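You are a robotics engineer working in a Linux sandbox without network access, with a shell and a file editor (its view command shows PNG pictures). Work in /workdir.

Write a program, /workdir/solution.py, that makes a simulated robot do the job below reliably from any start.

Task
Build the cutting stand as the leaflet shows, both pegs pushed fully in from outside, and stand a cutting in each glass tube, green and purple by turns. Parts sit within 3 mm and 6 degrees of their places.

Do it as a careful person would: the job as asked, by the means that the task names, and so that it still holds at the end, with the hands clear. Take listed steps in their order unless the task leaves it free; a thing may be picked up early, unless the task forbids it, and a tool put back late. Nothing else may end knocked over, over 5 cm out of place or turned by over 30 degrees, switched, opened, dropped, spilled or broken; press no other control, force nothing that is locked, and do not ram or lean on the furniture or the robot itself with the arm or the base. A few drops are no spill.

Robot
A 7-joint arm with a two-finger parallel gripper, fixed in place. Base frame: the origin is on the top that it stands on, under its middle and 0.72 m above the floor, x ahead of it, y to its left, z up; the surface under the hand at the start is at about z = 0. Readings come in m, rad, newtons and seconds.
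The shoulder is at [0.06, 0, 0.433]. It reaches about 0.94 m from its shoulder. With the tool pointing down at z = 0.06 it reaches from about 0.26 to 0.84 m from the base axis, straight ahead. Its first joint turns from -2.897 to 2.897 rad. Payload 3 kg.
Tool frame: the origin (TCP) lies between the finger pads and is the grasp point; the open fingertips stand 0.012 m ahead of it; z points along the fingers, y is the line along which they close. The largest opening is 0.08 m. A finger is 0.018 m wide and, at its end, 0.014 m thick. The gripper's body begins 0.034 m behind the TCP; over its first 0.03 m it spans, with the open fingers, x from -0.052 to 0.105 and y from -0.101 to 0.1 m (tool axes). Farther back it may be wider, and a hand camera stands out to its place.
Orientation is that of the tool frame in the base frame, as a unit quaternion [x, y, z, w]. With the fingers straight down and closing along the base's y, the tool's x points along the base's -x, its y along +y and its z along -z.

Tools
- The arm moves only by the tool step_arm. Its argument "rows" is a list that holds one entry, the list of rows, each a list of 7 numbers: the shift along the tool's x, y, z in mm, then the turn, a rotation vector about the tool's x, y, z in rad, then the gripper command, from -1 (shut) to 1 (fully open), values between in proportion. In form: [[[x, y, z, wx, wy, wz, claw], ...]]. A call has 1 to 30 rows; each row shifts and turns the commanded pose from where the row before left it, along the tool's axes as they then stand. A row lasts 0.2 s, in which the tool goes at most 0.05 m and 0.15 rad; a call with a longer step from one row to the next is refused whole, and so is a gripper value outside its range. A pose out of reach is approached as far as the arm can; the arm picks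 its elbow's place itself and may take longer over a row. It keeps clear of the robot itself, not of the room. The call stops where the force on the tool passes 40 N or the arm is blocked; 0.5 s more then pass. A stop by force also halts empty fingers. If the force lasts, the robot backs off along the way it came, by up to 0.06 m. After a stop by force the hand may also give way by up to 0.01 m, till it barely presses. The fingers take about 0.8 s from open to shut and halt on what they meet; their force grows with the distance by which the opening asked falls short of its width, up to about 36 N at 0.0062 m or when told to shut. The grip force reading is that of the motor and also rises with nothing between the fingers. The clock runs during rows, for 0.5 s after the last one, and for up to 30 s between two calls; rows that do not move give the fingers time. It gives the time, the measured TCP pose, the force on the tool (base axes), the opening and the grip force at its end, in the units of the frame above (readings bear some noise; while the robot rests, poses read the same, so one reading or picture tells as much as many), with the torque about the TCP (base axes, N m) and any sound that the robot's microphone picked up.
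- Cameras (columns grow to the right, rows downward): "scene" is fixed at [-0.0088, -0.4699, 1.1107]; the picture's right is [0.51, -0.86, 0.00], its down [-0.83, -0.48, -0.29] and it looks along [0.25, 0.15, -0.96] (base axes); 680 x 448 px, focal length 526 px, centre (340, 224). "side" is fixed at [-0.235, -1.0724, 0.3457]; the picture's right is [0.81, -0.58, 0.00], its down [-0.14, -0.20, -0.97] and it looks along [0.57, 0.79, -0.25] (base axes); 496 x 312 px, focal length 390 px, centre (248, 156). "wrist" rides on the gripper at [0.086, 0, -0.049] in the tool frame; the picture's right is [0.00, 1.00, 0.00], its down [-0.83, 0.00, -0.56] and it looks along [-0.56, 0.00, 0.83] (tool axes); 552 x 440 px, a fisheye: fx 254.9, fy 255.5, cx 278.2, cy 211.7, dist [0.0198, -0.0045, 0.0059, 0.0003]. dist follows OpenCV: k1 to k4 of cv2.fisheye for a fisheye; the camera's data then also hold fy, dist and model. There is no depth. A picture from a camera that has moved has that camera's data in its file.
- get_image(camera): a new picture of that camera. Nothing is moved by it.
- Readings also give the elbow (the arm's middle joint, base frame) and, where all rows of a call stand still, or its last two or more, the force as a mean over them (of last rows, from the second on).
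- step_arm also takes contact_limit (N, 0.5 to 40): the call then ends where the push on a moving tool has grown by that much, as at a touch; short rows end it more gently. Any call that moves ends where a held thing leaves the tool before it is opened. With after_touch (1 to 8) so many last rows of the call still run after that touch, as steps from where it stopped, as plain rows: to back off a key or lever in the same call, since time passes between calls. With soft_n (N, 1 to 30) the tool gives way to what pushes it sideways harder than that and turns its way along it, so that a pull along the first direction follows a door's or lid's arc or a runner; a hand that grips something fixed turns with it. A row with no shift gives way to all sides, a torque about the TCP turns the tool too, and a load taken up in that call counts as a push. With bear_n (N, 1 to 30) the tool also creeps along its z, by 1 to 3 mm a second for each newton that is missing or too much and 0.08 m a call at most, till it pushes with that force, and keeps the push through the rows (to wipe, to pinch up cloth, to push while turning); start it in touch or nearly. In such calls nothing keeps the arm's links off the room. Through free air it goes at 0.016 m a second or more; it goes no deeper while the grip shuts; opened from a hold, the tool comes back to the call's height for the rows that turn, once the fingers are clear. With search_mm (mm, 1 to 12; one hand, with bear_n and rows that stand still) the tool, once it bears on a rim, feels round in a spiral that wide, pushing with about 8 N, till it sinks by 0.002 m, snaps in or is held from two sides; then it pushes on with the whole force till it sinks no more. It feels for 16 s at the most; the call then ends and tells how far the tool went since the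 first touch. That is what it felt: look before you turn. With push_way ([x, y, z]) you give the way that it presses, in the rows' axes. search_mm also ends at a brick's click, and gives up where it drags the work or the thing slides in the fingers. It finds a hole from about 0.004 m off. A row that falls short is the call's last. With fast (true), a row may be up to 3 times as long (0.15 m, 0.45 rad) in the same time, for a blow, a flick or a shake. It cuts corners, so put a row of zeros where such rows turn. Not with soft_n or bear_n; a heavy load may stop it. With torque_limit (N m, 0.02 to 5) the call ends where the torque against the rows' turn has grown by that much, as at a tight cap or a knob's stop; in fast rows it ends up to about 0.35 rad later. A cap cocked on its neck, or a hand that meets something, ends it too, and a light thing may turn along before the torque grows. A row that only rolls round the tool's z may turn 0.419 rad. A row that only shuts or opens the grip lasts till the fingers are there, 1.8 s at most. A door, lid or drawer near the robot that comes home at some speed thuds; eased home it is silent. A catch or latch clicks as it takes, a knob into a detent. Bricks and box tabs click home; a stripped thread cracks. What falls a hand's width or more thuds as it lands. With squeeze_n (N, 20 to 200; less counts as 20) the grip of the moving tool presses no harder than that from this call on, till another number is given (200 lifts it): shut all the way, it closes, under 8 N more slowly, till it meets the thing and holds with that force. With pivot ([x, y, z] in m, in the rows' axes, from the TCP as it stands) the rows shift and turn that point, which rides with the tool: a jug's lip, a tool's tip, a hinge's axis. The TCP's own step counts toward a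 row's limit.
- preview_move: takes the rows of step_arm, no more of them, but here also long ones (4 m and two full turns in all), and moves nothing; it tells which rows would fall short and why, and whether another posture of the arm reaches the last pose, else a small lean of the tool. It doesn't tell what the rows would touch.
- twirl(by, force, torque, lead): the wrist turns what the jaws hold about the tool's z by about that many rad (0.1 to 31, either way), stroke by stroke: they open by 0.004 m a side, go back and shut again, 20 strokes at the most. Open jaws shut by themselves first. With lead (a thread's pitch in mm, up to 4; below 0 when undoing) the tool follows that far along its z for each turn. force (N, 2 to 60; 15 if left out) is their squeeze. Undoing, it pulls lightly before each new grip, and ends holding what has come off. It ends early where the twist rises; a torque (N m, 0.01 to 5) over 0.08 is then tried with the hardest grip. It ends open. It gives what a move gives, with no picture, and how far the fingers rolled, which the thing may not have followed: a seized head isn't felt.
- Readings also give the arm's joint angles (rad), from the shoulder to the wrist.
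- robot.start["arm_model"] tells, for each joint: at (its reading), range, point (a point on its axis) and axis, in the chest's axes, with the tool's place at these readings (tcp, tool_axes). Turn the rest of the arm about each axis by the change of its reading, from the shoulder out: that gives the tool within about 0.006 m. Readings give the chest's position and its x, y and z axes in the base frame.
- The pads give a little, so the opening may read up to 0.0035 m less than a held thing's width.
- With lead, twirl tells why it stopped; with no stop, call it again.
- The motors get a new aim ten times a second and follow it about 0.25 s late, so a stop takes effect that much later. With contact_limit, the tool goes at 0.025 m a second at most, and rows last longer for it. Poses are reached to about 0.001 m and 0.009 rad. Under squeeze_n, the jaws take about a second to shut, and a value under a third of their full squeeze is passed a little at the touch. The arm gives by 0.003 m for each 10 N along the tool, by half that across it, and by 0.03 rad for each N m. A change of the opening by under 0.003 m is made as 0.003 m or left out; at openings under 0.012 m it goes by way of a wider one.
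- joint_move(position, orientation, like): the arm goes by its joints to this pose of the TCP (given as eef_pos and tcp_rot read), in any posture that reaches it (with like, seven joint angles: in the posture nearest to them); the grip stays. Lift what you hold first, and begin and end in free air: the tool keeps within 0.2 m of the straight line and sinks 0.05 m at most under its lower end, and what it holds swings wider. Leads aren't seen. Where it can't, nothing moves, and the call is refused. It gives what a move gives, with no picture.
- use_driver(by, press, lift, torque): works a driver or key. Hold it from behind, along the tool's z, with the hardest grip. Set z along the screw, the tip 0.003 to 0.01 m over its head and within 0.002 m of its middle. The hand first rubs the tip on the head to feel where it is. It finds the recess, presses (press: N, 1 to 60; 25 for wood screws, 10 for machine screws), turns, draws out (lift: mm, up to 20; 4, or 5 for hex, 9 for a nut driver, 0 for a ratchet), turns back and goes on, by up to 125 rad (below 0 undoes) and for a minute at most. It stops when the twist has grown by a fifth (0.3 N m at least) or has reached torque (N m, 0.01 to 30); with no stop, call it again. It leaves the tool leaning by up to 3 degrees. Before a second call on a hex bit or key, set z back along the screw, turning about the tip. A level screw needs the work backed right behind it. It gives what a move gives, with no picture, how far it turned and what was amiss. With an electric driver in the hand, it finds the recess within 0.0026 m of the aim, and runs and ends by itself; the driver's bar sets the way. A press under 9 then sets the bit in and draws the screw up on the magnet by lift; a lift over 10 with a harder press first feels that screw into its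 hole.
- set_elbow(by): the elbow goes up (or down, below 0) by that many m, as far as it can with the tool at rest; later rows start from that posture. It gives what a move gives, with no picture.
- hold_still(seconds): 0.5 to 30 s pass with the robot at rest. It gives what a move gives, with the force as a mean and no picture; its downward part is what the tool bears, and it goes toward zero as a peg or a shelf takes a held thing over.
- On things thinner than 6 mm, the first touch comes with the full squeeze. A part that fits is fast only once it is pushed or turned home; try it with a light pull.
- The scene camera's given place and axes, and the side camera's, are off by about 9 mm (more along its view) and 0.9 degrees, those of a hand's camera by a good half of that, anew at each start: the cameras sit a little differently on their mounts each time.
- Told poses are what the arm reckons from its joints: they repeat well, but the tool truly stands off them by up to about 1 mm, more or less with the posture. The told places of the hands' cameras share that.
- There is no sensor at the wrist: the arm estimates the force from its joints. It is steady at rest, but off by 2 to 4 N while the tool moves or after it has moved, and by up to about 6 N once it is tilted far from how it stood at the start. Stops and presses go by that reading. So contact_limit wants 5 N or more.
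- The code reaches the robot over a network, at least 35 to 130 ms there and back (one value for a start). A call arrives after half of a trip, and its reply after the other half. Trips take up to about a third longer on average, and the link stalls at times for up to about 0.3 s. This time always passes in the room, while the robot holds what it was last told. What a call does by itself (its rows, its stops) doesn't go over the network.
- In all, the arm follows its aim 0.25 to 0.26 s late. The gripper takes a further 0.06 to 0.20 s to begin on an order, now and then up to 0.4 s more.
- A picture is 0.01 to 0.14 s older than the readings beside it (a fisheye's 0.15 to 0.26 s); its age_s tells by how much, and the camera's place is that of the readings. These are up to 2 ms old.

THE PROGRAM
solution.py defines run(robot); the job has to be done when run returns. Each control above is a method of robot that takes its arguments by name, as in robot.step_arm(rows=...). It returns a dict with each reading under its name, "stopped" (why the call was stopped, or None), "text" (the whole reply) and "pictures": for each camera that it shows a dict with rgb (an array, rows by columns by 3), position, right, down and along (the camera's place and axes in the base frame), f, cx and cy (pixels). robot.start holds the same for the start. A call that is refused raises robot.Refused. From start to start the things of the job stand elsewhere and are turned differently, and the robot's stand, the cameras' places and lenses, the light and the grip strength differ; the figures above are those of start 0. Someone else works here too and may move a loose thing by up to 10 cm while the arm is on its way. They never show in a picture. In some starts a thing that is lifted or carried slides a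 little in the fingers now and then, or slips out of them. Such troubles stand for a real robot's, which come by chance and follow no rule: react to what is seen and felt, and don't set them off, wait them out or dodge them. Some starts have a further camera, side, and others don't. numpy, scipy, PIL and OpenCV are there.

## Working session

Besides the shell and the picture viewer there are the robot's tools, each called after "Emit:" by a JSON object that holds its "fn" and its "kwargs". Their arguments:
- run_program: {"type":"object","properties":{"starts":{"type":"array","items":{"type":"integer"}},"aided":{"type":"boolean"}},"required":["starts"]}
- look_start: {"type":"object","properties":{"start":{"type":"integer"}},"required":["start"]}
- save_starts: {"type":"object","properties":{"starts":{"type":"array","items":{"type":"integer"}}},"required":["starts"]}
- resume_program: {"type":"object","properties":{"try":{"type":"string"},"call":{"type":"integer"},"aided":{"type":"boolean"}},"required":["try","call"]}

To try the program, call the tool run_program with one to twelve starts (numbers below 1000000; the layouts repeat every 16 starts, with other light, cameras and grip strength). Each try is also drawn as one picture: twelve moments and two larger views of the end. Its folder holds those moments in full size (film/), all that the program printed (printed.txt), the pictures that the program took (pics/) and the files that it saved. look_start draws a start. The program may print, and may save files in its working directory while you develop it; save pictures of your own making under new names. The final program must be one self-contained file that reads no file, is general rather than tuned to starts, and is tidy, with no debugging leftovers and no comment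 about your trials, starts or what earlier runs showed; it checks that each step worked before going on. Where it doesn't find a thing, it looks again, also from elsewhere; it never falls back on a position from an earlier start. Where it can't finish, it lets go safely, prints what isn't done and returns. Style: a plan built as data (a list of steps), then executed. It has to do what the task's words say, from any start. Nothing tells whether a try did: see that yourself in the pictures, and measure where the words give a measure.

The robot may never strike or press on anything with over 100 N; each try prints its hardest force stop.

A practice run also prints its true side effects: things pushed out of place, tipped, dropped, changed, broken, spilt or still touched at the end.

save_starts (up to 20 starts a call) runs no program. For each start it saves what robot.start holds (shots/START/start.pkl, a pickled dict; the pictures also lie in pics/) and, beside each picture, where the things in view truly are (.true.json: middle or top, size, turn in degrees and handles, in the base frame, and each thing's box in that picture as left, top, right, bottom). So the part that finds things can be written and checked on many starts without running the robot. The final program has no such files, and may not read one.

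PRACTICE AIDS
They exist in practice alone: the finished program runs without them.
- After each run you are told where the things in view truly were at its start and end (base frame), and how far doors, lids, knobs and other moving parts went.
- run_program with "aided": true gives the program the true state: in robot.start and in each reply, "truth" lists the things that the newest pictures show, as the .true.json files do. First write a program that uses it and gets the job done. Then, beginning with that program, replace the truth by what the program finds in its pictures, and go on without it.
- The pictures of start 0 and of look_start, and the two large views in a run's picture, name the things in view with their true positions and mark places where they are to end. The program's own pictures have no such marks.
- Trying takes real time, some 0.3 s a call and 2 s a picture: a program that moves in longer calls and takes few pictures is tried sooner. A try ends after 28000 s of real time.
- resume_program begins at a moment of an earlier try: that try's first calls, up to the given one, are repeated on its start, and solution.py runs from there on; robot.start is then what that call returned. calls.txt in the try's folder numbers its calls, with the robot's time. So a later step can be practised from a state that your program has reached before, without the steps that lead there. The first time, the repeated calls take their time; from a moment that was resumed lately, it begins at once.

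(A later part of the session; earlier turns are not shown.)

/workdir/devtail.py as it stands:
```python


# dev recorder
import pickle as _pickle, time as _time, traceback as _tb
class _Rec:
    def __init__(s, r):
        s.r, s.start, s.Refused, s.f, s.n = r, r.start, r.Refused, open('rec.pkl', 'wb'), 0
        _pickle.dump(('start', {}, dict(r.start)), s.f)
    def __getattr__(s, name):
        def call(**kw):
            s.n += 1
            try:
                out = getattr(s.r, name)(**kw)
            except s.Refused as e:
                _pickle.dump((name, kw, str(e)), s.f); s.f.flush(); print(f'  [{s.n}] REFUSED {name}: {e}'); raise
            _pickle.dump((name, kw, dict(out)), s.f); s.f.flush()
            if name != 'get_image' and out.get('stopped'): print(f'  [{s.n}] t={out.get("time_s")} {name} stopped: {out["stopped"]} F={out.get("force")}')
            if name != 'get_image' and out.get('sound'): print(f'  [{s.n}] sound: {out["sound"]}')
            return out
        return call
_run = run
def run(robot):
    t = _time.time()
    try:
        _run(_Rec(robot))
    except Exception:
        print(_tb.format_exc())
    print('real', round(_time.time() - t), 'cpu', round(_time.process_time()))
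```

```bash
cd /workdir && wc -l src/* && cat build.sh && cat src/00_head.py src/10_shapes.py
```

```text
   98 src/00_head.py
  281 src/10_shapes.py
  266 src/20_vision.py
  140 src/25_plants.py
  257 src/30_reach.py
   76 src/40_arm.py
  175 src/50_plan.py
  187 src/70_bench.py
    6 src/80_job.py
    6 src/90_run.py
 1492 total
#!/bin/bash
cd /workdir; cat src/*.py > solution.py
if [ "$1" != final ]; then cat devtail.py >> solution.py; fi
[ -n "$2" ] && cat $2 >> solution.py
python -c "import ast;ast.parse(open('solution.py').read())" && wc -l solution.py
"""Builds the cutting stand, fills it with glass tubes and stands a cutting in each tube."""
import collections
import copy
import functools
import itertools

import cv2
import numpy as np
from scipy.optimize import least_squares
from scipy.spatial.transform import Rotation

MM = 1e-3
DEG = np.pi / 180
EX, EY, EZ = np.eye(3)


class Trouble(Exception):
    """A step didn't work out; it may be tried again."""


# ---------------------------------------------------------------- poses (4 x 4, metres)

def unit(v):
    v = np.asarray(v, float)
    return v / np.maximum(np.linalg.norm(v, axis=-1, keepdims=True), 1e-12)


def pose(position=(0, 0, 0), turn=(0, 0, 0)):
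    """The pose with this position and this rotation vector; both may be stacks."""
    position, turn = np.broadcast_arrays(np.asarray(position, float), np.asarray(turn, float))
    T = np.zeros(position.shape[:-1] + (4, 4))
    T[..., :3, :3] = Rotation.from_rotvec(turn.reshape(-1, 3).copy()).as_matrix().reshape(turn.shape + (3,))
    T[..., :3, 3] = position
    T[..., 3, 3] = 1
    return T


def turned(yaw):
    return pose(turn=np.multiply.outer(yaw, EZ))


def spot(x, y, z, yaw=0.0):
    """A pose from mm and degrees."""
    return pose(np.array([x, y, z]) * MM, yaw * DEG * EZ)


def frame(position, z, x):
    """The pose whose z axis is z and whose x axis is as near to x as can be."""
    z = unit(z)
    x = unit(x - z * np.dot(x, z))
    T = np.eye(4)
    T[:3] = np.column_stack([x, np.cross(z, x), z, position])
    return T


def inv(T):
    return np.linalg.inv(T)


def moved(T, shift):
    """The pose T, shifted in the base's axes."""
    T = T.copy()
    T[..., :3, 3] += shift
    return T


def carry(T, points):
    return np.asarray(points) @ T[:3, :3].T + T[:3, 3]


def twist(T):
    """Shift and rotation vector of a pose, as six numbers."""
    return np.concatenate([T[:3, 3], Rotation.from_matrix(T[:3, :3]).as_rotvec()])


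def gap(A, B):
    """Distance and angle between two poses."""
    d = twist(inv(A) @ B)
    return np.linalg.norm(d[:3]), np.linalg.norm(d[3:])


def blend(A, B, share):
    d = twist(inv(A) @ B)
    return A @ pose(np.multiply.outer(share, d[:3]), np.multiply.outer(share, d[3:]))


def heading(angle):
    return np.array([np.cos(angle), np.sin(angle), 0.0])


def yaw_of(T):
    return np.arctan2(T[1, 0], T[0, 0])


def steps(reach, step):
    """Offsets from -reach to reach, the small ones first."""
    count = int(round(reach / step))
    return np.array(sorted(np.arange(-count, count + 1) * step, key=abs))


# ---------------------------------------------------------------- shapes of the things

class Shape:
    """Solid blocks, and the edges that show in a picture. Sizes are given in mm."""

    SAMPLES = np.linspace(-0.4, 0.4, 5)

    def __init__(self, piece=7.0, opaque=True):
        self.piece, self.opaque = piece, opaque
        self.points = np.zeros((0, 5, 3))
        self.outward = np.zeros((0, 3))
        self.blocks, self.bores, self.rods = [], [], []

    def _add(self, points, outward):
        self.points = np.concatenate([self.points, points * MM])
        self.outward = np.concatenate([self.outward, np.broadcast_to(unit(outward), (len(points), 3))])

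    def _shares(self, length, least=1):
        count = max(least, int(round(length / self.piece)))
        return (np.arange(count)[:, None] + 0.5 + self.SAMPLES) / count

    def line(self, a, b, outward):
        a, b = np.array(a, float), np.array(b, float)
        trim = unit(b - a) * min(1.0, 0.1 * np.linalg.norm(b - a))
        a, b = a + trim, b - trim
        self._add(a + self._shares(np.linalg.norm(b - a))[..., None] * (b - a), outward)
        return self

    def ring(self, centre, radius, radial, axial):
        """A circle round z; its edge faces outward by these shares of the radius and of z."""
        angle = 2 * np.pi * self._shares(2 * np.pi * radius, 8)
        spoke = np.stack([np.cos(angle), np.sin(angle), 0 * angle], -1)
        self._add(np.array(centre) + radius * spoke, radial * spoke[:, 2] + axial * EZ)
        return self

    def oblong(self, centre, half, axis, radial, axial):
        """A rectangle square to an axis."""
        axes = np.eye(3)
        for i, j in itertools.permutations([k for k in range(3) if k != axis]):
            for side in (-1, 1):
                middle = np.array(centre) + side * half[i] * axes[i]
                self.line(middle - half[j] * axes[j], middle + half[j] * axes[j],
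                          radial * side * axes[i] + axial * axes[axis])
        return self

    def solid(self, low, high):
        low, high = np.array(low) * MM, np.array(high) * MM
        self.blocks.append(np.concatenate([(low + high) / 2, (high - low) / 2]))
        return self

    def box(self, low, high, foot=True):
        """A block with its edges; foot tells whether the lower ones are among them."""
        low, high = np.array(low, float), np.array(high, float)
        centre, half = (low + high) / 2, (high - low) / 2
        for side in (1, -1) if foot else (1,):
            self.oblong(centre + side * half[2] * EZ, half, 2, 1, side)
        for sx, sy in itertools.product((-1, 1), repeat=2):
            corner = centre + half * [sx, sy, 0]
            self.line(corner - half[2] * EZ, corner + half[2] * EZ, [sx, sy, 0])
        return self.solid(low, high)

    def bore(self, centre, half, axis, is_round, sides=(-1, 1)):
        """A hole in the last block."""
        centre = np.array(centre, float)
        for side in sides:
            mouth = centre + side * half[axis] * np.eye(3)[axis]
            if is_round:
                self.ring(mouth, half[0], -1, side)
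            else:
                self.oblong(mouth, half, axis, -1, side)
        self.bores.append((len(self.blocks) - 1, centre * MM, np.array(half) * MM, is_round))
        return self

    def rod(self, a, b, radius):
        """A cylinder, of which the two outlines show."""
        a, b = np.array(a, float), np.array(b, float)
        spine = a + self._shares(np.linalg.norm(b - a))[..., None] * (b - a)
        self.rods.append((spine * MM, unit(b - a), radius * MM))
        return self

    def radius(self):
        return max(np.linalg.norm(np.abs(block[:3]) + block[3:]) for block in self.blocks)

    def edges(self, eye):
        """Pieces of edge, five points each, and their outward directions, for an eye at this place."""
        points, outward = [self.points], [self.outward]
        for spine, axis, radius in self.rods:
            away = eye - spine[0, 0]
            away = away - axis * (away @ axis)
            share = min(radius / np.linalg.norm(away), 0.99)
            for side in (-1, 1):
                normal = share * unit(away) + side * np.sqrt(1 - share ** 2) * np.cross(axis, unit(away))
                points.append(spine + radius * normal)
                outward.append(np.tile(normal, (len(spine), 1)))
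        return np.concatenate(points), np.concatenate(outward)

    def hides(self, eye, points):
        """Which points lie behind the blocks for an eye at this place."""
        hidden = np.zeros(len(points), bool)
        ray = points - eye
        ray[np.abs(ray) < 1e-9] = 1e-9
        for index, block in enumerate(self.blocks):
            a, b = (block[:3] - block[3:] - eye) / ray, (block[:3] + block[3:] - eye) / ray
            near, far = np.minimum(a, b).max(1).clip(0), np.maximum(a, b).min(1).clip(None, 1)
            hit = near < far
            if not hit.any():
                continue
            passage = eye + np.stack([near, far])[..., None] * ray
            for owner, centre, half, is_round in self.bores:
                if owner == index:
                    off = np.abs(passage - centre) / (half + 1e-5)
                    inside = off.max(-1) < 1
                    if is_round:
                        inside &= np.hypot(off[..., 0], off[..., 1]) < 1
                    hit &= ~inside.all(0)
            hidden |= hit
        return hidden


HOLES = np.arange(-2, 3) * 40.0     # mm along the stand
RACK_HOLES = np.arange(-2, 3) * 50.0
END_AT = 118.0
BASE_TOP, CUP_DEPTH = 22.0, 3.0
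TENON, LOW_SEAT, TOP_SEAT, END_TOP, PEG_HEIGHT = 18.0, 24.0, 66.0, 101.0, 84.3
RAIL_THICK = 10.0
TUBE_LENGTH, TUBE_RADIUS = 115.0, 12.4
STEM_LENGTH, STEM_RADIUS, LEAF_AT = 157.0, 2.5, 130.0
SHEET = 8.0                         # the tray and the board are this thick


def base_shape():
    """Origin in the middle of the top, x along it."""
    s = Shape().box([-138, -42, -BASE_TOP], [138, 42, 0], foot=False)
    for x in (-END_AT, END_AT):
        s.bore([x, 0, -10], [6.3, 15.5, 10], 2, False, sides=(1,))
    for x in HOLES:
        s.bore([x, 0, -CUP_DEPTH / 2], [13.5, 13.5, CUP_DEPTH / 2], 2, True, sides=(1,))
    return s


def rail_shape(slot):
    """Origin in the middle of the rail, x along it."""
    half = RAIL_THICK / 2
    s = Shape().box([-138, -28, -half], [138, 28, half])
    for x in (-END_AT, END_AT):
        s.bore([x, 0, 0], [6.3, slot / 2, half], 2, False)
    for x in HOLES:
        s.bore([x, 0, 0], [13, 13, half], 2, True)
    return s


def end_shape():
    """Origin between the shoulders that rest on the base, x through the thickness, z up."""
    s, half = Shape(5.0), 5.9
    profile = [(0, -TENON), (15, -TENON), (15, 0), (26, 0), (26, LOW_SEAT), (20, LOW_SEAT), (20, TOP_SEAT),
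               (14, TOP_SEAT), (14, END_TOP - 2.5), (11.6, END_TOP), (0, END_TOP)]
    for side in (-1, 1):
        corners = np.array([(0, side * y, z) for y, z in profile])
        normals = side * np.cross(unit(np.diff(corners, axis=0)), EX)
        for a, b, normal in zip(corners, corners[1:], normals):
            for face in (-1, 1):
                s.line(a + half * face * EX, b + half * face * EX, normal + face * EX)
        for corner, before, after in zip(corners[1:], normals, normals[1:]):
            s.line(corner - half * EX, corner + half * EX, before + after)
    for width, low, high in ((15, -TENON, 0), (26, 0, LOW_SEAT), (20, LOW_SEAT, TOP_SEAT),
                             (11.6, END_TOP - 2.5, END_TOP), (14, TOP_SEAT, END_TOP - 2.5)):
        s.solid([-half, -width, low], [half, width, high])
    return s.bore([0, 0, PEG_HEIGHT], [half, 4.5, 4.4], 0, False)


def peg_shape():
    """Origin where the shaft leaves the head, x along the shaft."""
    s = Shape(4.0).box([-15.7, -6.6, -6.6], [-0.3, 6.6, 6.6]).rod([1, 0, 0], [20, 0, 0], 4)
    s.line([24, -2, 0], [24, 2, 0], EX).line([24, 0, -2], [24, 0, 2], EX)
    return s.solid([0, -2.8, -2.8], [23.5, 2.8, 2.8])


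def tube_shape():
    """Origin in the middle of the bottom, z up."""
    s = Shape(opaque=False).rod([0, 0, 3], [0, 0, TUBE_LENGTH - 3], TUBE_RADIUS)
    s.ring([0, 0, TUBE_LENGTH], TUBE_RADIUS + 0.2, 1, 1).ring([0, 0, 0], TUBE_RADIUS, 1, -1)
    return s.solid([-TUBE_RADIUS, -TUBE_RADIUS, 0], [TUBE_RADIUS, TUBE_RADIUS, TUBE_LENGTH])


def cutting_shape():
    """Origin at the cut end, z along the stem, y along the wide pair of leaves."""
    s = Shape(opaque=False).solid([-STEM_RADIUS, -STEM_RADIUS, 0], [STEM_RADIUS, STEM_RADIUS, LEAF_AT])
    s.solid([-10, -22, LEAF_AT], [10, 22, LEAF_AT + 12]).solid([-4, -34, LEAF_AT + 5], [4, 34, LEAF_AT + 12])
    return s.solid([-16, -10, LEAF_AT + 13], [16, 10, STEM_LENGTH])


def sheet_shape(half, low, high):
    """A flat sheet with rounded corners."""
    s = Shape(10.0).solid([-half, low, 0], [half, high, SHEET])
    for y, side in ((low, -1), (high, 1)):
        s.line([15 - half, y, SHEET], [half - 15, y, SHEET], [0, side, 1])
        s.line([side * half, low + 15, SHEET], [side * half, high - 15, SHEET], [side, 0, 1])
    return s


def board_shape():
    """Origin on the table under the middle of the tubes' rack, x along it, y towards the cuttings' rack."""
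    s = sheet_shape(130, -75, 205).box([-122, 100, SHEET], [122, 130, 58]).box([-122, -20, SHEET], [122, 20, 48])
    for x in RACK_HOLES:
        s.bore([x, 0, 28], [13.4, 13.4, 20], 2, True, sides=(1,))
    return s


def tray_shape():
    """Origin on the table under the lower rail's place, x along the rails, y away from the ends' holder."""
    s = sheet_shape(140, -134.5, 125.5).box([-30, -110, SHEET], [120, -70.5, 26])
    for x in (-62, 62):
        s.solid([x - 4, -35, SHEET], [x + 4, 122, 14.5])
    return s.solid([-127, -81, SHEET], [-55, -73, 10.5])


LEAFLET_LEAN = pose([0, 0, 0.003], -30 * DEG * EX)


def leaflet_shape():
    """Origin in the middle of the lower edge, z up the page, y behind it, where its prop and foot are."""
    s = Shape(14.0).solid([-210, 0, 0], [210, 170, 297]).oblong([0, 0, 148.5], [210, 0, 148.5], 1, 1, -1)
    s.oblong([101.5, 0, 46], [91, 0, 28], 1, 0, -1)
    for height in (96, 183, 269):
        s.line([-200, 0, height], [200, 0, height], -EY)
    return s


def counter_shape():
    """The kitchen counter with what stands on it, in the board's axes."""
    return Shape(opaque=False).solid([-400, 470, 0], [900, 1200, 195]).solid([-400, 620, 0], [900, 1200, 450])


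def mounting_shape():
    """The robot's plate with the pedestal and the pole, and the arm's foot, in the base frame."""
    s = Shape().solid([-198, -131, 68], [147, 217, 100]).solid([-110, -110, 0], [110, 110, 68])
    s.solid([-195, 138, 100], [-131, 202, 1200])
    return s.solid([-102, -96, 100], [90, 96, 190]).solid([-30, -62, 100], [130, 62, 250])


def table_shape():
    return Shape(opaque=False).solid([-2000, -2000, -200], [2000, 2000, 0])


@functools.lru_cache(None)
def hand_shape(opening, camera=True):
    """The fingers, the body with its box, the flange and the camera, in the tool's axes."""
    s, y = Shape(), opening / MM / 2
    for inner, outer, low, high in ((0, 14, -6, 12), (7, 22, -18, -4), (12, 27, -36, -16)):
        s.solid([-9.5, y + inner, low], [9.5, y + outer, high]).solid([-9.5, -y - outer, low], [9.5, -y - inner, high])
    s.solid([-23, -103, -60], [23, 103, -34]).solid([-32, -105, -125], [32, 105, -60])
    s.solid([-53, -18, -84], [-23, 18, -37]).solid([-75, -75, -152], [45, 45, -108])
    return s.solid([68, -17, -88], [110, 17, -38]).solid([28, -7, -102], [80, 7, -68]) if camera else s


class Body:
    """A thing with its pose T: in the base frame, or in the axes of the body that it rides on."""

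    def __init__(self, name, shape, T=None, parent=None, kind=None, colour=None):
        self.name, self.shape, self.kind, self.colour = name, shape, kind or name, colour
        self.T, self.parent = np.eye(4) if T is None else T, parent

    def chain(self):
        """The body itself and all that carry it."""
        return [self] + (self.parent.chain() if self.parent else [])

    def at(self, tool=None):
        """The pose in the base frame; tool, if given, stands for the pose of the hand."""
        if self.name == "hand" and tool is not None:
            return tool
        return self.parent.at(tool) @ self.T if self.parent else self.T

    def ride(self, parent):
        """Stays where it is, but goes with this body from now on."""
        T = self.at()
        self.parent, self.T = parent, inv(parent.at()) @ T if parent else T

    def put(self, T):
        self.T = inv(self.parent.at()) @ T if self.parent else T
```

```bash
cd /workdir && cat src/20_vision.py src/25_plants.py
```

```text
# ---------------------------------------------------------------- pictures

CAMERA = pose([0.086, 0, -0.0489]) @ pose(turn=-34.22 * DEG * EY) @ pose(turn=90 * DEG * EZ)


class Mount:
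    """How a camera truly sits, as against what is told of it."""

    def __init__(self):
        self.T = np.eye(4)


class View:
    """One picture, with its camera's pose and lens, and the pose and opening of the hand when it was taken."""

    def __init__(self, picture, mount, tool, opening):
        self.rgb = np.asarray(picture["rgb"])[..., :3].astype(np.float32)
        self.told = frame(picture["position"], picture["along"], np.asarray(picture["right"], float))
        self.mount, self.tool = mount, tool
        self.focal = np.array([picture["f"], picture.get("fy", picture["f"])], float)
        self.centre = np.array([picture["cx"], picture["cy"]], float)
        self.dist = picture["dist"] if picture.get("model") == "fisheye" else None
        self.size = np.array(self.rgb.shape[1::-1])
        on_hand = gap(self.told, tool @ CAMERA)[0] < 0.02
        self.hand = Body("hand", hand_shape(opening, camera=not on_hand))
        if on_hand:
            self.tool = tool.copy()
            self.tool[:3, :3] = self.told[:3, :3] @ CAMERA[:3, :3].T
            self.told = self.tool @ CAMERA

    def imagined(self, tool):
        """The hand camera's view from another pose of the tool, without a picture."""
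        view = copy.copy(self)
        view.tool, view.told = tool, tool @ CAMERA
        return view

    @property
    def T(self):
        return self.told @ self.mount.T

    @property
    def eye(self):
        return self.T[:3, 3]

    def _bend(self, angle):
        return np.polyval(list(self.dist[::-1]) + [1], np.minimum(angle, 1.3) ** 2)

    def project(self, points):
        T = self.T
        c = (points - T[:3, 3]) @ T[:3, :3]
        if self.dist is None:
            return self.centre + self.focal * c[..., :2] / np.maximum(c[..., 2:], 1e-6)
        off = np.maximum(np.hypot(c[..., :1], c[..., 1:2]), 1e-9)
        angle = np.arctan2(off, c[..., 2:])
        return self.centre + self.focal * c[..., :2] * (angle * self._bend(angle) / off)

    def rays(self, pixels):
        """Directions in the base frame."""
        p = (np.asarray(pixels, float) - self.centre) / self.focal
        if self.dist is None:
            return unit(np.concatenate([p, np.ones_like(p[..., :1])], -1)) @ self.T[:3, :3].T
        off = np.maximum(np.linalg.norm(p, axis=-1, keepdims=True), 1e-9)
        angle = off
        for _ in range(6):
            angle = off / self._bend(angle)
        return np.concatenate([p * np.sin(angle) / off, np.cos(angle)], -1) @ self.T[:3, :3].T

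    def on_level(self, pixels, height):
        rays = self.rays(pixels)
        return self.eye + rays * ((height - self.eye[2]) / np.minimum(rays[..., 2:], -1e-3))

    def inside(self, pixels, border=4):
        ok = ((pixels > border) & (pixels < self.size - 1 - border)).all(-1)
        if self.dist is not None:
            ok &= np.linalg.norm(pixels - self.centre, axis=-1) < self.size[0] / 2 - 6 - border
        return ok

    def shows(self, points, bodies):
        """Which points are in the picture and not behind the hand or one of these bodies."""
        seen = self.inside(self.project(points))
        for body in [self.hand] + [b for b in bodies if b.shape.opaque]:
            if seen.any():
                back = inv(body.at(self.tool))
                seen[seen] = ~body.shape.hides(carry(back, self.eye), carry(back, points[seen]))
        return seen

    def edges(self, body, bodies):
        """The pieces of a body's edges that should show among these bodies, in the base frame."""
        T = body.at(self.tool)
        points, outward = body.shape.edges(carry(inv(T), self.eye))
        probes = carry(T, points[:, ::2] + 0.4 * MM * outward[:, None])
        points = carry(T, points)[self.shows(probes.reshape(-1, 3), bodies).reshape(-1, 3).all(1)]
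        pixels = self.project(points[:, [0, -1]])
        return points[np.linalg.norm(pixels[:, 1] - pixels[:, 0], axis=-1) > 1.2]


def sample(image, pixels):
    flat = pixels.reshape(-1, 2).astype(np.float32)
    padded = np.resize(flat, (len(flat) // 1024 + 1, 1024, 2))
    values = cv2.remap(image, padded, None, cv2.INTER_LINEAR, borderMode=cv2.BORDER_REPLICATE)
    return values.reshape((-1,) + image.shape[2:])[:len(flat)].reshape(pixels.shape[:-1] + image.shape[2:])


def edge_map(rgb, blur):
    """Edges as doubled-angle vectors of a length up to one, whichever side is the brighter."""
    smooth = cv2.GaussianBlur(rgb, (0, 0), 0.7)
    gx, gy = (cv2.Sobel(smooth, cv2.CV_32F, dx, 1 - dx, scale=1 / 8) for dx in (1, 0))
    xx, yy, xy = (gx * gx).sum(-1), (gy * gy).sum(-1), (gx * gy).sum(-1)
    faint = 1.5 + 0.035 * cv2.GaussianBlur(smooth.mean(-1), (0, 0), 3)
    power = np.maximum(xx + yy, 0.8 * cv2.dilate(xx + yy, np.ones((3, 3), np.uint8)))
    return cv2.GaussianBlur(np.dstack([xx - yy, 2 * xy]) / (power + faint ** 2)[..., None], (0, 0), blur)


def doubled(tangent):
    """The doubled-angle vector of the normal to this direction."""
    t = unit(tangent)
    return np.stack([t[..., 1] ** 2 - t[..., 0] ** 2, -2 * t[..., 0] * t[..., 1]], -1)


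def thinned(items, most):
    return items[np.linspace(0, len(items) - 1, min(most, len(items))).astype(int)]


def sweep(body, changes, views, bodies, blur=1.2):
    """How well a body matches the edges in the views after each of these small changes of its pose."""
    total, count = np.zeros(len(changes)), 0
    for view in views:
        pieces, T = thinned(view.edges(body, bodies), 140), body.at(view.tool)
        ends = view.project(pieces[:, [0, -1]])
        moves = T @ changes @ inv(T)
        pixels = view.project(np.einsum("hij,nj->hni", moves[:, :3, :3], pieces[:, 2]) + moves[:, None, :3, 3])
        match = (sample(edge_map(view.rgb, blur), pixels) * doubled(ends[:, 1] - ends[:, 0])).sum(-1)
        total += (match * view.inside(pixels)).sum(1)
        count += len(pieces)
    return total / max(count, 1)


def scan(members, rests, centre, reach, yaws, views, cell, count=4):
    """The likeliest poses of a group of bodies, the first of which carries the rest, anywhere near a centre.

    rests are the ways in which it may lie, each tried at these yaws and at every cell within reach.
    """
    root, kept = members[0], members[0].T
    middle = np.array([centre[0], centre[1], 0.0])
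    size, pad = int(reach / cell), int(0.27 / cell) if len(members) > 1 else int(1.3 * root.shape.radius() / cell) + 2
    across = np.arange(-size - pad, size + pad + 1) * cell
    ground = middle + np.stack(np.broadcast_arrays(across[None, :], across[:, None], 0.0), -1)

    @functools.lru_cache(None)
    def field(view, level):
        pixels = view.project(ground + level * 2 * cell * EZ)
        return cv2.split(edge_map(sample(view.rgb, pixels), 0.7) * view.inside(pixels, 6)[..., None])

    @functools.lru_cache(None)
    def outline(view, rest, sector):
        root.put(pose(middle, sector * 30 * DEG * EZ) @ rests[rest])
        pieces = np.concatenate([view.edges(member, members) for member in members])
        return carry(inv(root.at()), thinned(pieces, 130)[:, ::2])

    found = []
    for rest, yaw in itertools.product(range(len(rests)), yaws):
        T, total, used = pose(middle, yaw * EZ) @ rests[rest], np.zeros((2 * size + 1,) * 2, np.float32), 0
        for view in views:
            pieces = carry(T, outline(view, rest, round(yaw / (30 * DEG))))
            levels = np.round(pieces[:, 1, 2] / (2 * cell))
            sight = pieces - view.eye
            flat = view.eye + sight * ((levels[:, None] * 2 * cell - view.eye[2]) / sight[..., 2])[..., None]
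            corners = np.round((flat[:, 1, :2] - middle[:2]) / cell).astype(int).clip(-pad, pad) + pad
            for level, (x, y), normal in zip(levels, corners, doubled(flat[:, 2, :2] - flat[:, 0, :2])):
                for plane, share in zip(field(view, int(level)), normal):
                    cv2.scaleAdd(plane[y:y + 2 * size + 1, x:x + 2 * size + 1], share, total, total)
            used += len(pieces)
        for _ in range(count):
            _, best, _, (x, y) = cv2.minMaxLoc(total)
            found.append((best / (used + 10), moved(T, [(x - size) * cell, (y - size) * cell, 0])))
            cv2.circle(total, (x, y), int(0.015 / cell), -1.0, -1)
    root.T, best = kept, []
    for score, T in sorted(found, key=lambda entry: -entry[0]):
        if len(best) < count and all(gap(T, other)[0] > 0.012 or gap(T, other)[1] > 0.5 for _, other in best):
            best.append((score, T))
    return best


def find_edges(view, points, reach):
    """Looks across each piece of edge; gives its normal, and the offsets and strengths of the best steps."""
    pixels = view.project(points)
    normal = unit(np.gradient(pixels, axis=1))[..., ::-1] * [-1, 1]
    offsets = np.arange(-reach - 1.5, reach + 1.6, 0.5)
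    profile = sample(view.rgb, pixels[:, :, None] + offsets[:, None] * normal[:, :, None]).mean(1)
    profile = (profile[:, :-2] + 2 * profile[:, 1:-1] + profile[:, 2:]) / 4
    slope = np.linalg.norm(profile[:, 2:] - profile[:, :-2], axis=-1)
    slope /= 1.5 + 0.035 * profile.mean((1, 2))[:, None]
    left, middle, right = slope[:, :-2], slope[:, 1:-1], slope[:, 2:]
    peak = np.where((middle > left) & (middle >= right), middle, 0)
    where = offsets[3:-3] + 0.25 * (left - right) / np.minimum(left - 2 * middle + right, -1e-6)
    best = np.argsort(-peak, 1)[:, :3]
    peak, where = np.take_along_axis(peak, best, 1), np.take_along_axis(where, best, 1)
    strength = peak ** 2 / (1 + peak ** 2) * np.sqrt(peak / np.maximum(peak[:, :1], 1e-6))
    return normal[:, 2], np.where(peak > 0, where, 0), strength


def crowded(view, points):
    """Pieces that lie so close beside another that the two blur into one."""
    pixels = view.project(points[:, ::2])
    along, length = unit(pixels[:, 2] - pixels[:, 0]), np.linalg.norm(pixels[:, 2] - pixels[:, 0], axis=-1)
    apart = pixels[None, :, 1] - pixels[:, None, 1]
    across = np.abs(apart[..., 0] * along[:, None, 1] - apart[..., 1] * along[:, None, 0])
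    beside = np.abs((apart * along[:, None]).sum(-1)) < 0.7 * length[:, None]
    return (beside & (np.abs(along @ along.T) > 0.9) & (across > 0.6) & (across < 2.8)).any(1)


def spread(shift, turn):
    """Six numbers from shifts in mm and turns in degrees, each one number or three."""
    return np.concatenate([np.broadcast_to(shift, 3) * MM, np.broadcast_to(turn, 3) * DEG])


Match = collections.namedtuple("Match", "share count")


def fit(views, free, bodies, reach=(6, 3, 2)):
    """Moves bodies, with those that ride on them, till their edges lie on the edges in the views.

    free lists (body or mount, expected T, spread), the spread as six numbers in its own axes. Gives for each body
    that was moved the share of its pieces of edge that were found, and how many of them should show.
    """
    things = [thing for thing, _, _ in free]
    shown = [body for body in bodies if any(link in things for link in body.chain())]
    stiffness = np.concatenate([wide ** -2.0 for _, _, wide in free])
    found = {body: Match(0.0, 0) for body in shown}
    for width in reach:
        rows = []
        for view, (owner, body) in itertools.product(views, enumerate(shown)):
            points = view.edges(body, bodies)
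            if not len(points):
                continue
            normal, where, strength = find_edges(view, points, width)
            middle = points[:, 2]
            pull = ((view.project(middle[:, None] + 1e-5 * np.eye(3)) - view.project(middle)[:, None])
                    * normal[:, None]).sum(-1) / 1e-5
            J = np.zeros((len(points), len(things), 6))
            for index, thing in enumerate(things):
                if thing is view.mount or thing in body.chain():
                    T, sign = (view.T, -1) if thing is view.mount else (thing.at(view.tool), 1)
                    own = sign * pull @ T[:3, :3]
                    J[:, index] = np.hstack([own, np.cross(carry(inv(T), middle), own)])
            trust = np.where(crowded(view, points), 0.15, 1.0)
            rows.append((J.reshape(len(points), -1), where, strength, trust, np.full(len(points), owner)))
        if not rows:
            break
        J, offsets, strengths, trust, owners = (np.concatenate(column) for column in zip(*rows))
        astray = np.concatenate([twist(inv(expected) @ thing.T) for thing, expected, _ in free])
        change = np.zeros(len(stiffness))
        for scale in np.geomspace(max(width / 2, 0.6), max(width / 6, 0.5), 6):
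            vote = strengths / (1 + ((offsets - (J @ change)[:, None]) / scale) ** 2) ** 2
            weight = trust * vote.max(1) / max(scale, 0.7) ** 2
            aim = np.take_along_axis(offsets, vote.argmax(1)[:, None], 1)[:, 0]
            change = np.linalg.solve((J.T * weight) @ J + np.diag(stiffness), J.T @ (weight * aim) - stiffness * astray)
        for thing, (shift, turn) in zip(things, change.reshape(-1, 2, 3)):
            thing.T = thing.T @ pose(shift, turn)
        hit = (strengths * (np.abs(offsets - (J @ change)[:, None]) < 1.0)).max(1)
        for owner, body in enumerate(shown):
            mine = trust * (owners == owner)
            found[body] = Match(float(mine @ hit / max(mine.sum(), 1)), int(mine.sum()))
    return found


# ---------------------------------------------------------------- cuttings in pictures

LEAVES = np.array([(0, 8, 134), (0, 14, 137), (0, 20, 139), (0, 26, 139), (0, 30, 139), (5, 14, 137), (-5, 14, 137),
                   (3, 22, 139), (-3, 22, 139), (6, -2, 146), (11, -3.5, 149), (0, 6, 153), (0, 0, 142), (0, 0, 150)]) * MM
LEAVES = np.concatenate([LEAVES, LEAVES * [-1, -1, 1]])
SPINE = np.outer(np.arange(1.5, 128, 4), EZ) * MM
BARE = np.array([(0, 0, -7), (0, 0, -4), (0, 0, -1.5), (0, 0, 166)]) * MM     # just past its two ends
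HALO = Shape().solid([-6, -6, -4], [6, 6, 130]).solid([-15, -37, 125], [15, 37, 147]).solid([-19, -16, 140], [19, 16, 163])
PRINTED_PLANTS = Shape().solid([25, -1, 22], [178, 1, 70])
MIDDLE = pose(STEM_LENGTH / 2 * MM * EZ)
OTHER = {"green": "purple", "purple": "green"}


def broad(image, size):
    """The image without its bright features narrower than this."""
    return cv2.morphologyEx(image, cv2.MORPH_OPEN, cv2.getStructuringElement(cv2.MORPH_ELLIPSE, (size | 1, size | 1)))


@functools.lru_cache(32)
def tint(view, colour):
    """How green or how purple each pixel is, from 0 to 1."""
    red, green, blue = cv2.split(cv2.GaussianBlur(view.rgb, (0, 0), 0.6) + 8)
    sign, most = (1, 0.12) if colour == "green" else (-1, 0.05)
    lead = sign * (3 * green - 1.5 * (red + blue)) / (red + green + blue)
    return np.clip((lead - broad(cv2.medianBlur(lead, 5), 15).clip(-0.06, most) - 0.07) / 0.2, 0, 1)


def tinted(view, colour, points, bodies):
    """Which points show in this colour, and which show at all: plants of the other colour hide them too."""
    pixels = view.project(points)
    hit = sample(cv2.dilate(tint(view, colour), np.ones((3, 3), np.uint8)), pixels) > 0.4
    shown = view.shows(points, bodies) & (hit | (sample(tint(view, OTHER[colour]), pixels) < 0.3))
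    return hit & shown, shown


def likeness(cutting, changes, views):
    """How much the views show of a cutting after each of these changes of its pose, summed over its points."""
    total = np.zeros(len(changes))
    for view in views:
        poses, image = cutting.at(view.tool) @ changes, tint(view, cutting.colour)
        spine, leaves, bare = (points @ poses[:, :3, :3].transpose(0, 2, 1) + poses[:, None, :3, 3]
                               for points in (SPINE, LEAVES, BARE))
        side = STEM_RADIUS * MM * unit(np.cross(poses[:, None, :3, 2], spine - view.eye))
        marks = [(leaves, 0.8), (bare, -0.7)] + [(spine + k * side, weight) for k, weight in
                                                 ((-2.1, -0.25), (-0.45, 0.5), (0.45, 0.5), (2.1, -0.25))]
        for points, weight in marks:
            pixels = view.project(points)
            total += weight * (sample(image, pixels) * view.inside(pixels, 0)).sum(1)
    return total


def fit_cutting(cutting, views, bodies, wide, about=MIDDLE):
    """Moves a cutting to where the views show it; wide tells how far off it may be, in the axes of about."""
    draw = np.random.default_rng(0)
    mean, scatter = np.zeros(6), np.diag(wide)
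    for _ in range(14):
        tries = mean + draw.normal(size=(140, 6)) @ scatter.T
        changes = about @ pose(tries[:, :3], tries[:, 3:]) @ inv(about)
        best = tries[np.argsort(0.15 * ((tries / wide) ** 2).sum(1) - likeness(cutting, changes, views))[:20]]
        scatter = np.linalg.cholesky(0.7 * (best - mean).T @ (best - mean) / len(best) + 0.3 * scatter @ scatter.T)
        mean = best.mean(0)
    cutting.T = cutting.T @ about @ pose(mean[:3], mean[3:]) @ inv(about)
    points = np.concatenate([SPINE, LEAVES[::2]])
    hits, shown = np.sum([tinted(v, cutting.colour, carry(cutting.at(v.tool), points), bodies) for v in views], (0, 2))
    return Match(hits / max(shown, 1), int(shown))


def stem_points(colour, views, bodies, centre, reach):
    """Points within reach of a centre where the views agree on a thin thing of this colour, and which views do."""
    points, stems = [], []
    page = inv(next(body for body in bodies if body.name == "leaflet").T)
    for view in views:
        distance, image = np.linalg.norm(centre - view.eye), tint(view, colour)
        thin = image - broad(image, int(3 + 3 * STEM_RADIUS * MM * view.focal[0] / max(distance - 0.08, 0.06)))
        pixels = np.argwhere(thin > 0.2)[:, ::-1]
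        printed = PRINTED_PLANTS.hides(carry(page, view.eye), carry(page, view.eye + 2 * view.rays(pixels)))
        thin[tuple(pixels[printed].T[::-1])] = 0
        stems.append(cv2.dilate(thin, np.ones((2, 2), np.uint8)))
        pixels = np.argwhere(thin > 0.45)[:, ::-1]
        pixels = thinned(pixels[view.inside(pixels)], 2500)
        along = np.arange(max(distance - reach, 0.05), distance + reach, 0.003)
        cloud = (view.eye + view.rays(pixels)[:, None] * along[:, None]).reshape(-1, 3)
        points.append(cloud[(np.abs(cloud[:, 2] - 0.09) < 0.092) & (np.linalg.norm(cloud - centre, axis=1) < reach)])
    points = np.unique(np.round(np.concatenate(points) / 0.002), axis=0) * 0.002
    hits = np.array([sample(thin, view.project(points)) > 0.35 for view, thin in zip(views, stems)])
    points, hits = points[hits.sum(0) >= 2], hits[:, hits.sum(0) >= 2]
    coloured, shown = np.stack([tinted(view, colour, points, bodies) for view in views], 1)
    likely = ((hits & shown).sum(0) >= 2) & (coloured.sum(0) >= 0.74 * shown.sum(0))
    return points[likely], (hits & shown)[:, likely].T


def stem_through(points, votes):
    """A pose whose z axis runs along the best straight row among the points, with its origin in the row's middle."""
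    a, b = points[np.random.default_rng(len(points)).choice(len(points), (2, 6000), p=votes ** 3 / sum(votes ** 3))]
    apart = np.abs(np.linalg.norm(b - a, axis=1) - 0.085) < 0.055
    points, votes = thinned(points, 3000), thinned(votes, 3000)
    most, best = 24, None
    for start, end in zip(a[apart][:700], b[apart]):
        offsets = points - (start + end) / 2
        along = offsets @ unit(end - start)
        near = ((offsets ** 2).sum(1) - along ** 2 < 0.0025 ** 2) & (np.abs(along) < 0.1)
        filled = np.zeros(41)
        np.maximum.at(filled, np.round(along[near] / 0.005).astype(int) + 20, votes[near])
        if filled.sum() > most:
            most, best = filled.sum(), points[near]
    if best is None:
        return None
    axes = np.linalg.svd(best - best.mean(0), full_matrices=False)[2]
    return frame(best.mean(0) + axes[0] * np.percentile((best - best.mean(0)) @ axes[0], [0, 100]).mean(), axes[0], axes[1])


def find_cuttings(colour, views, bodies, centre, reach, likely=()):
    """The cuttings of a colour that the views show near a centre; likely are poses to try first."""
    (points, hits), found, likely = stem_points(colour, views, bodies, centre, reach), [], list(likely)
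    rolls = pose(turn=np.outer(np.arange(0, 180, 20) * DEG, EZ))
    slides = np.concatenate([pose(turn=flip * np.pi * EX) @ pose(shift * MM * EZ) @ inv(MIDDLE) @ rolls
                             for flip in (0, 1) for shift in range(-52, 53, 4)])
    for _ in range(len(likely) + 8):
        if likely:
            line, ways = likely.pop(0), [rolls]
        else:
            line = stem_through(points, hits.sum(1)) if len(points) > 10 else None
            ways = [slides, np.concatenate([pose(shift * MM * EZ) @ rolls for shift in range(-16, 17, 2)])]
            if line is None:
                break
        cutting = Body(f"{colour} cutting", cutting_shape(), line, kind="cutting", colour=colour)
        for changes in ways:
            cutting.T = cutting.T @ changes[likeness(cutting, changes, views).argmax()]
            match = fit_cutting(cutting, views, bodies, spread([1.2, 1.2, 2], [1.5, 1.5, 10]))
        own = np.linalg.norm(carry(inv(cutting.T), points)[:, :2], axis=1) < 0.003
        if match.share > 0.78 and match.count > 20 * len(views) and own.sum() > 20:
            found.append(cutting)
            back = inv(cutting.T)
            for index, view in enumerate(views):
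                hits[:, index] &= ~HALO.hides(carry(back, view.eye), carry(back, 3 * points - 2 * view.eye))
        left = (hits.sum(1) >= 2) & (np.linalg.norm(carry(inv(line), points)[:, :2], axis=1) > 0.004)
        points, hits = points[left], hits[left]
    return found
```

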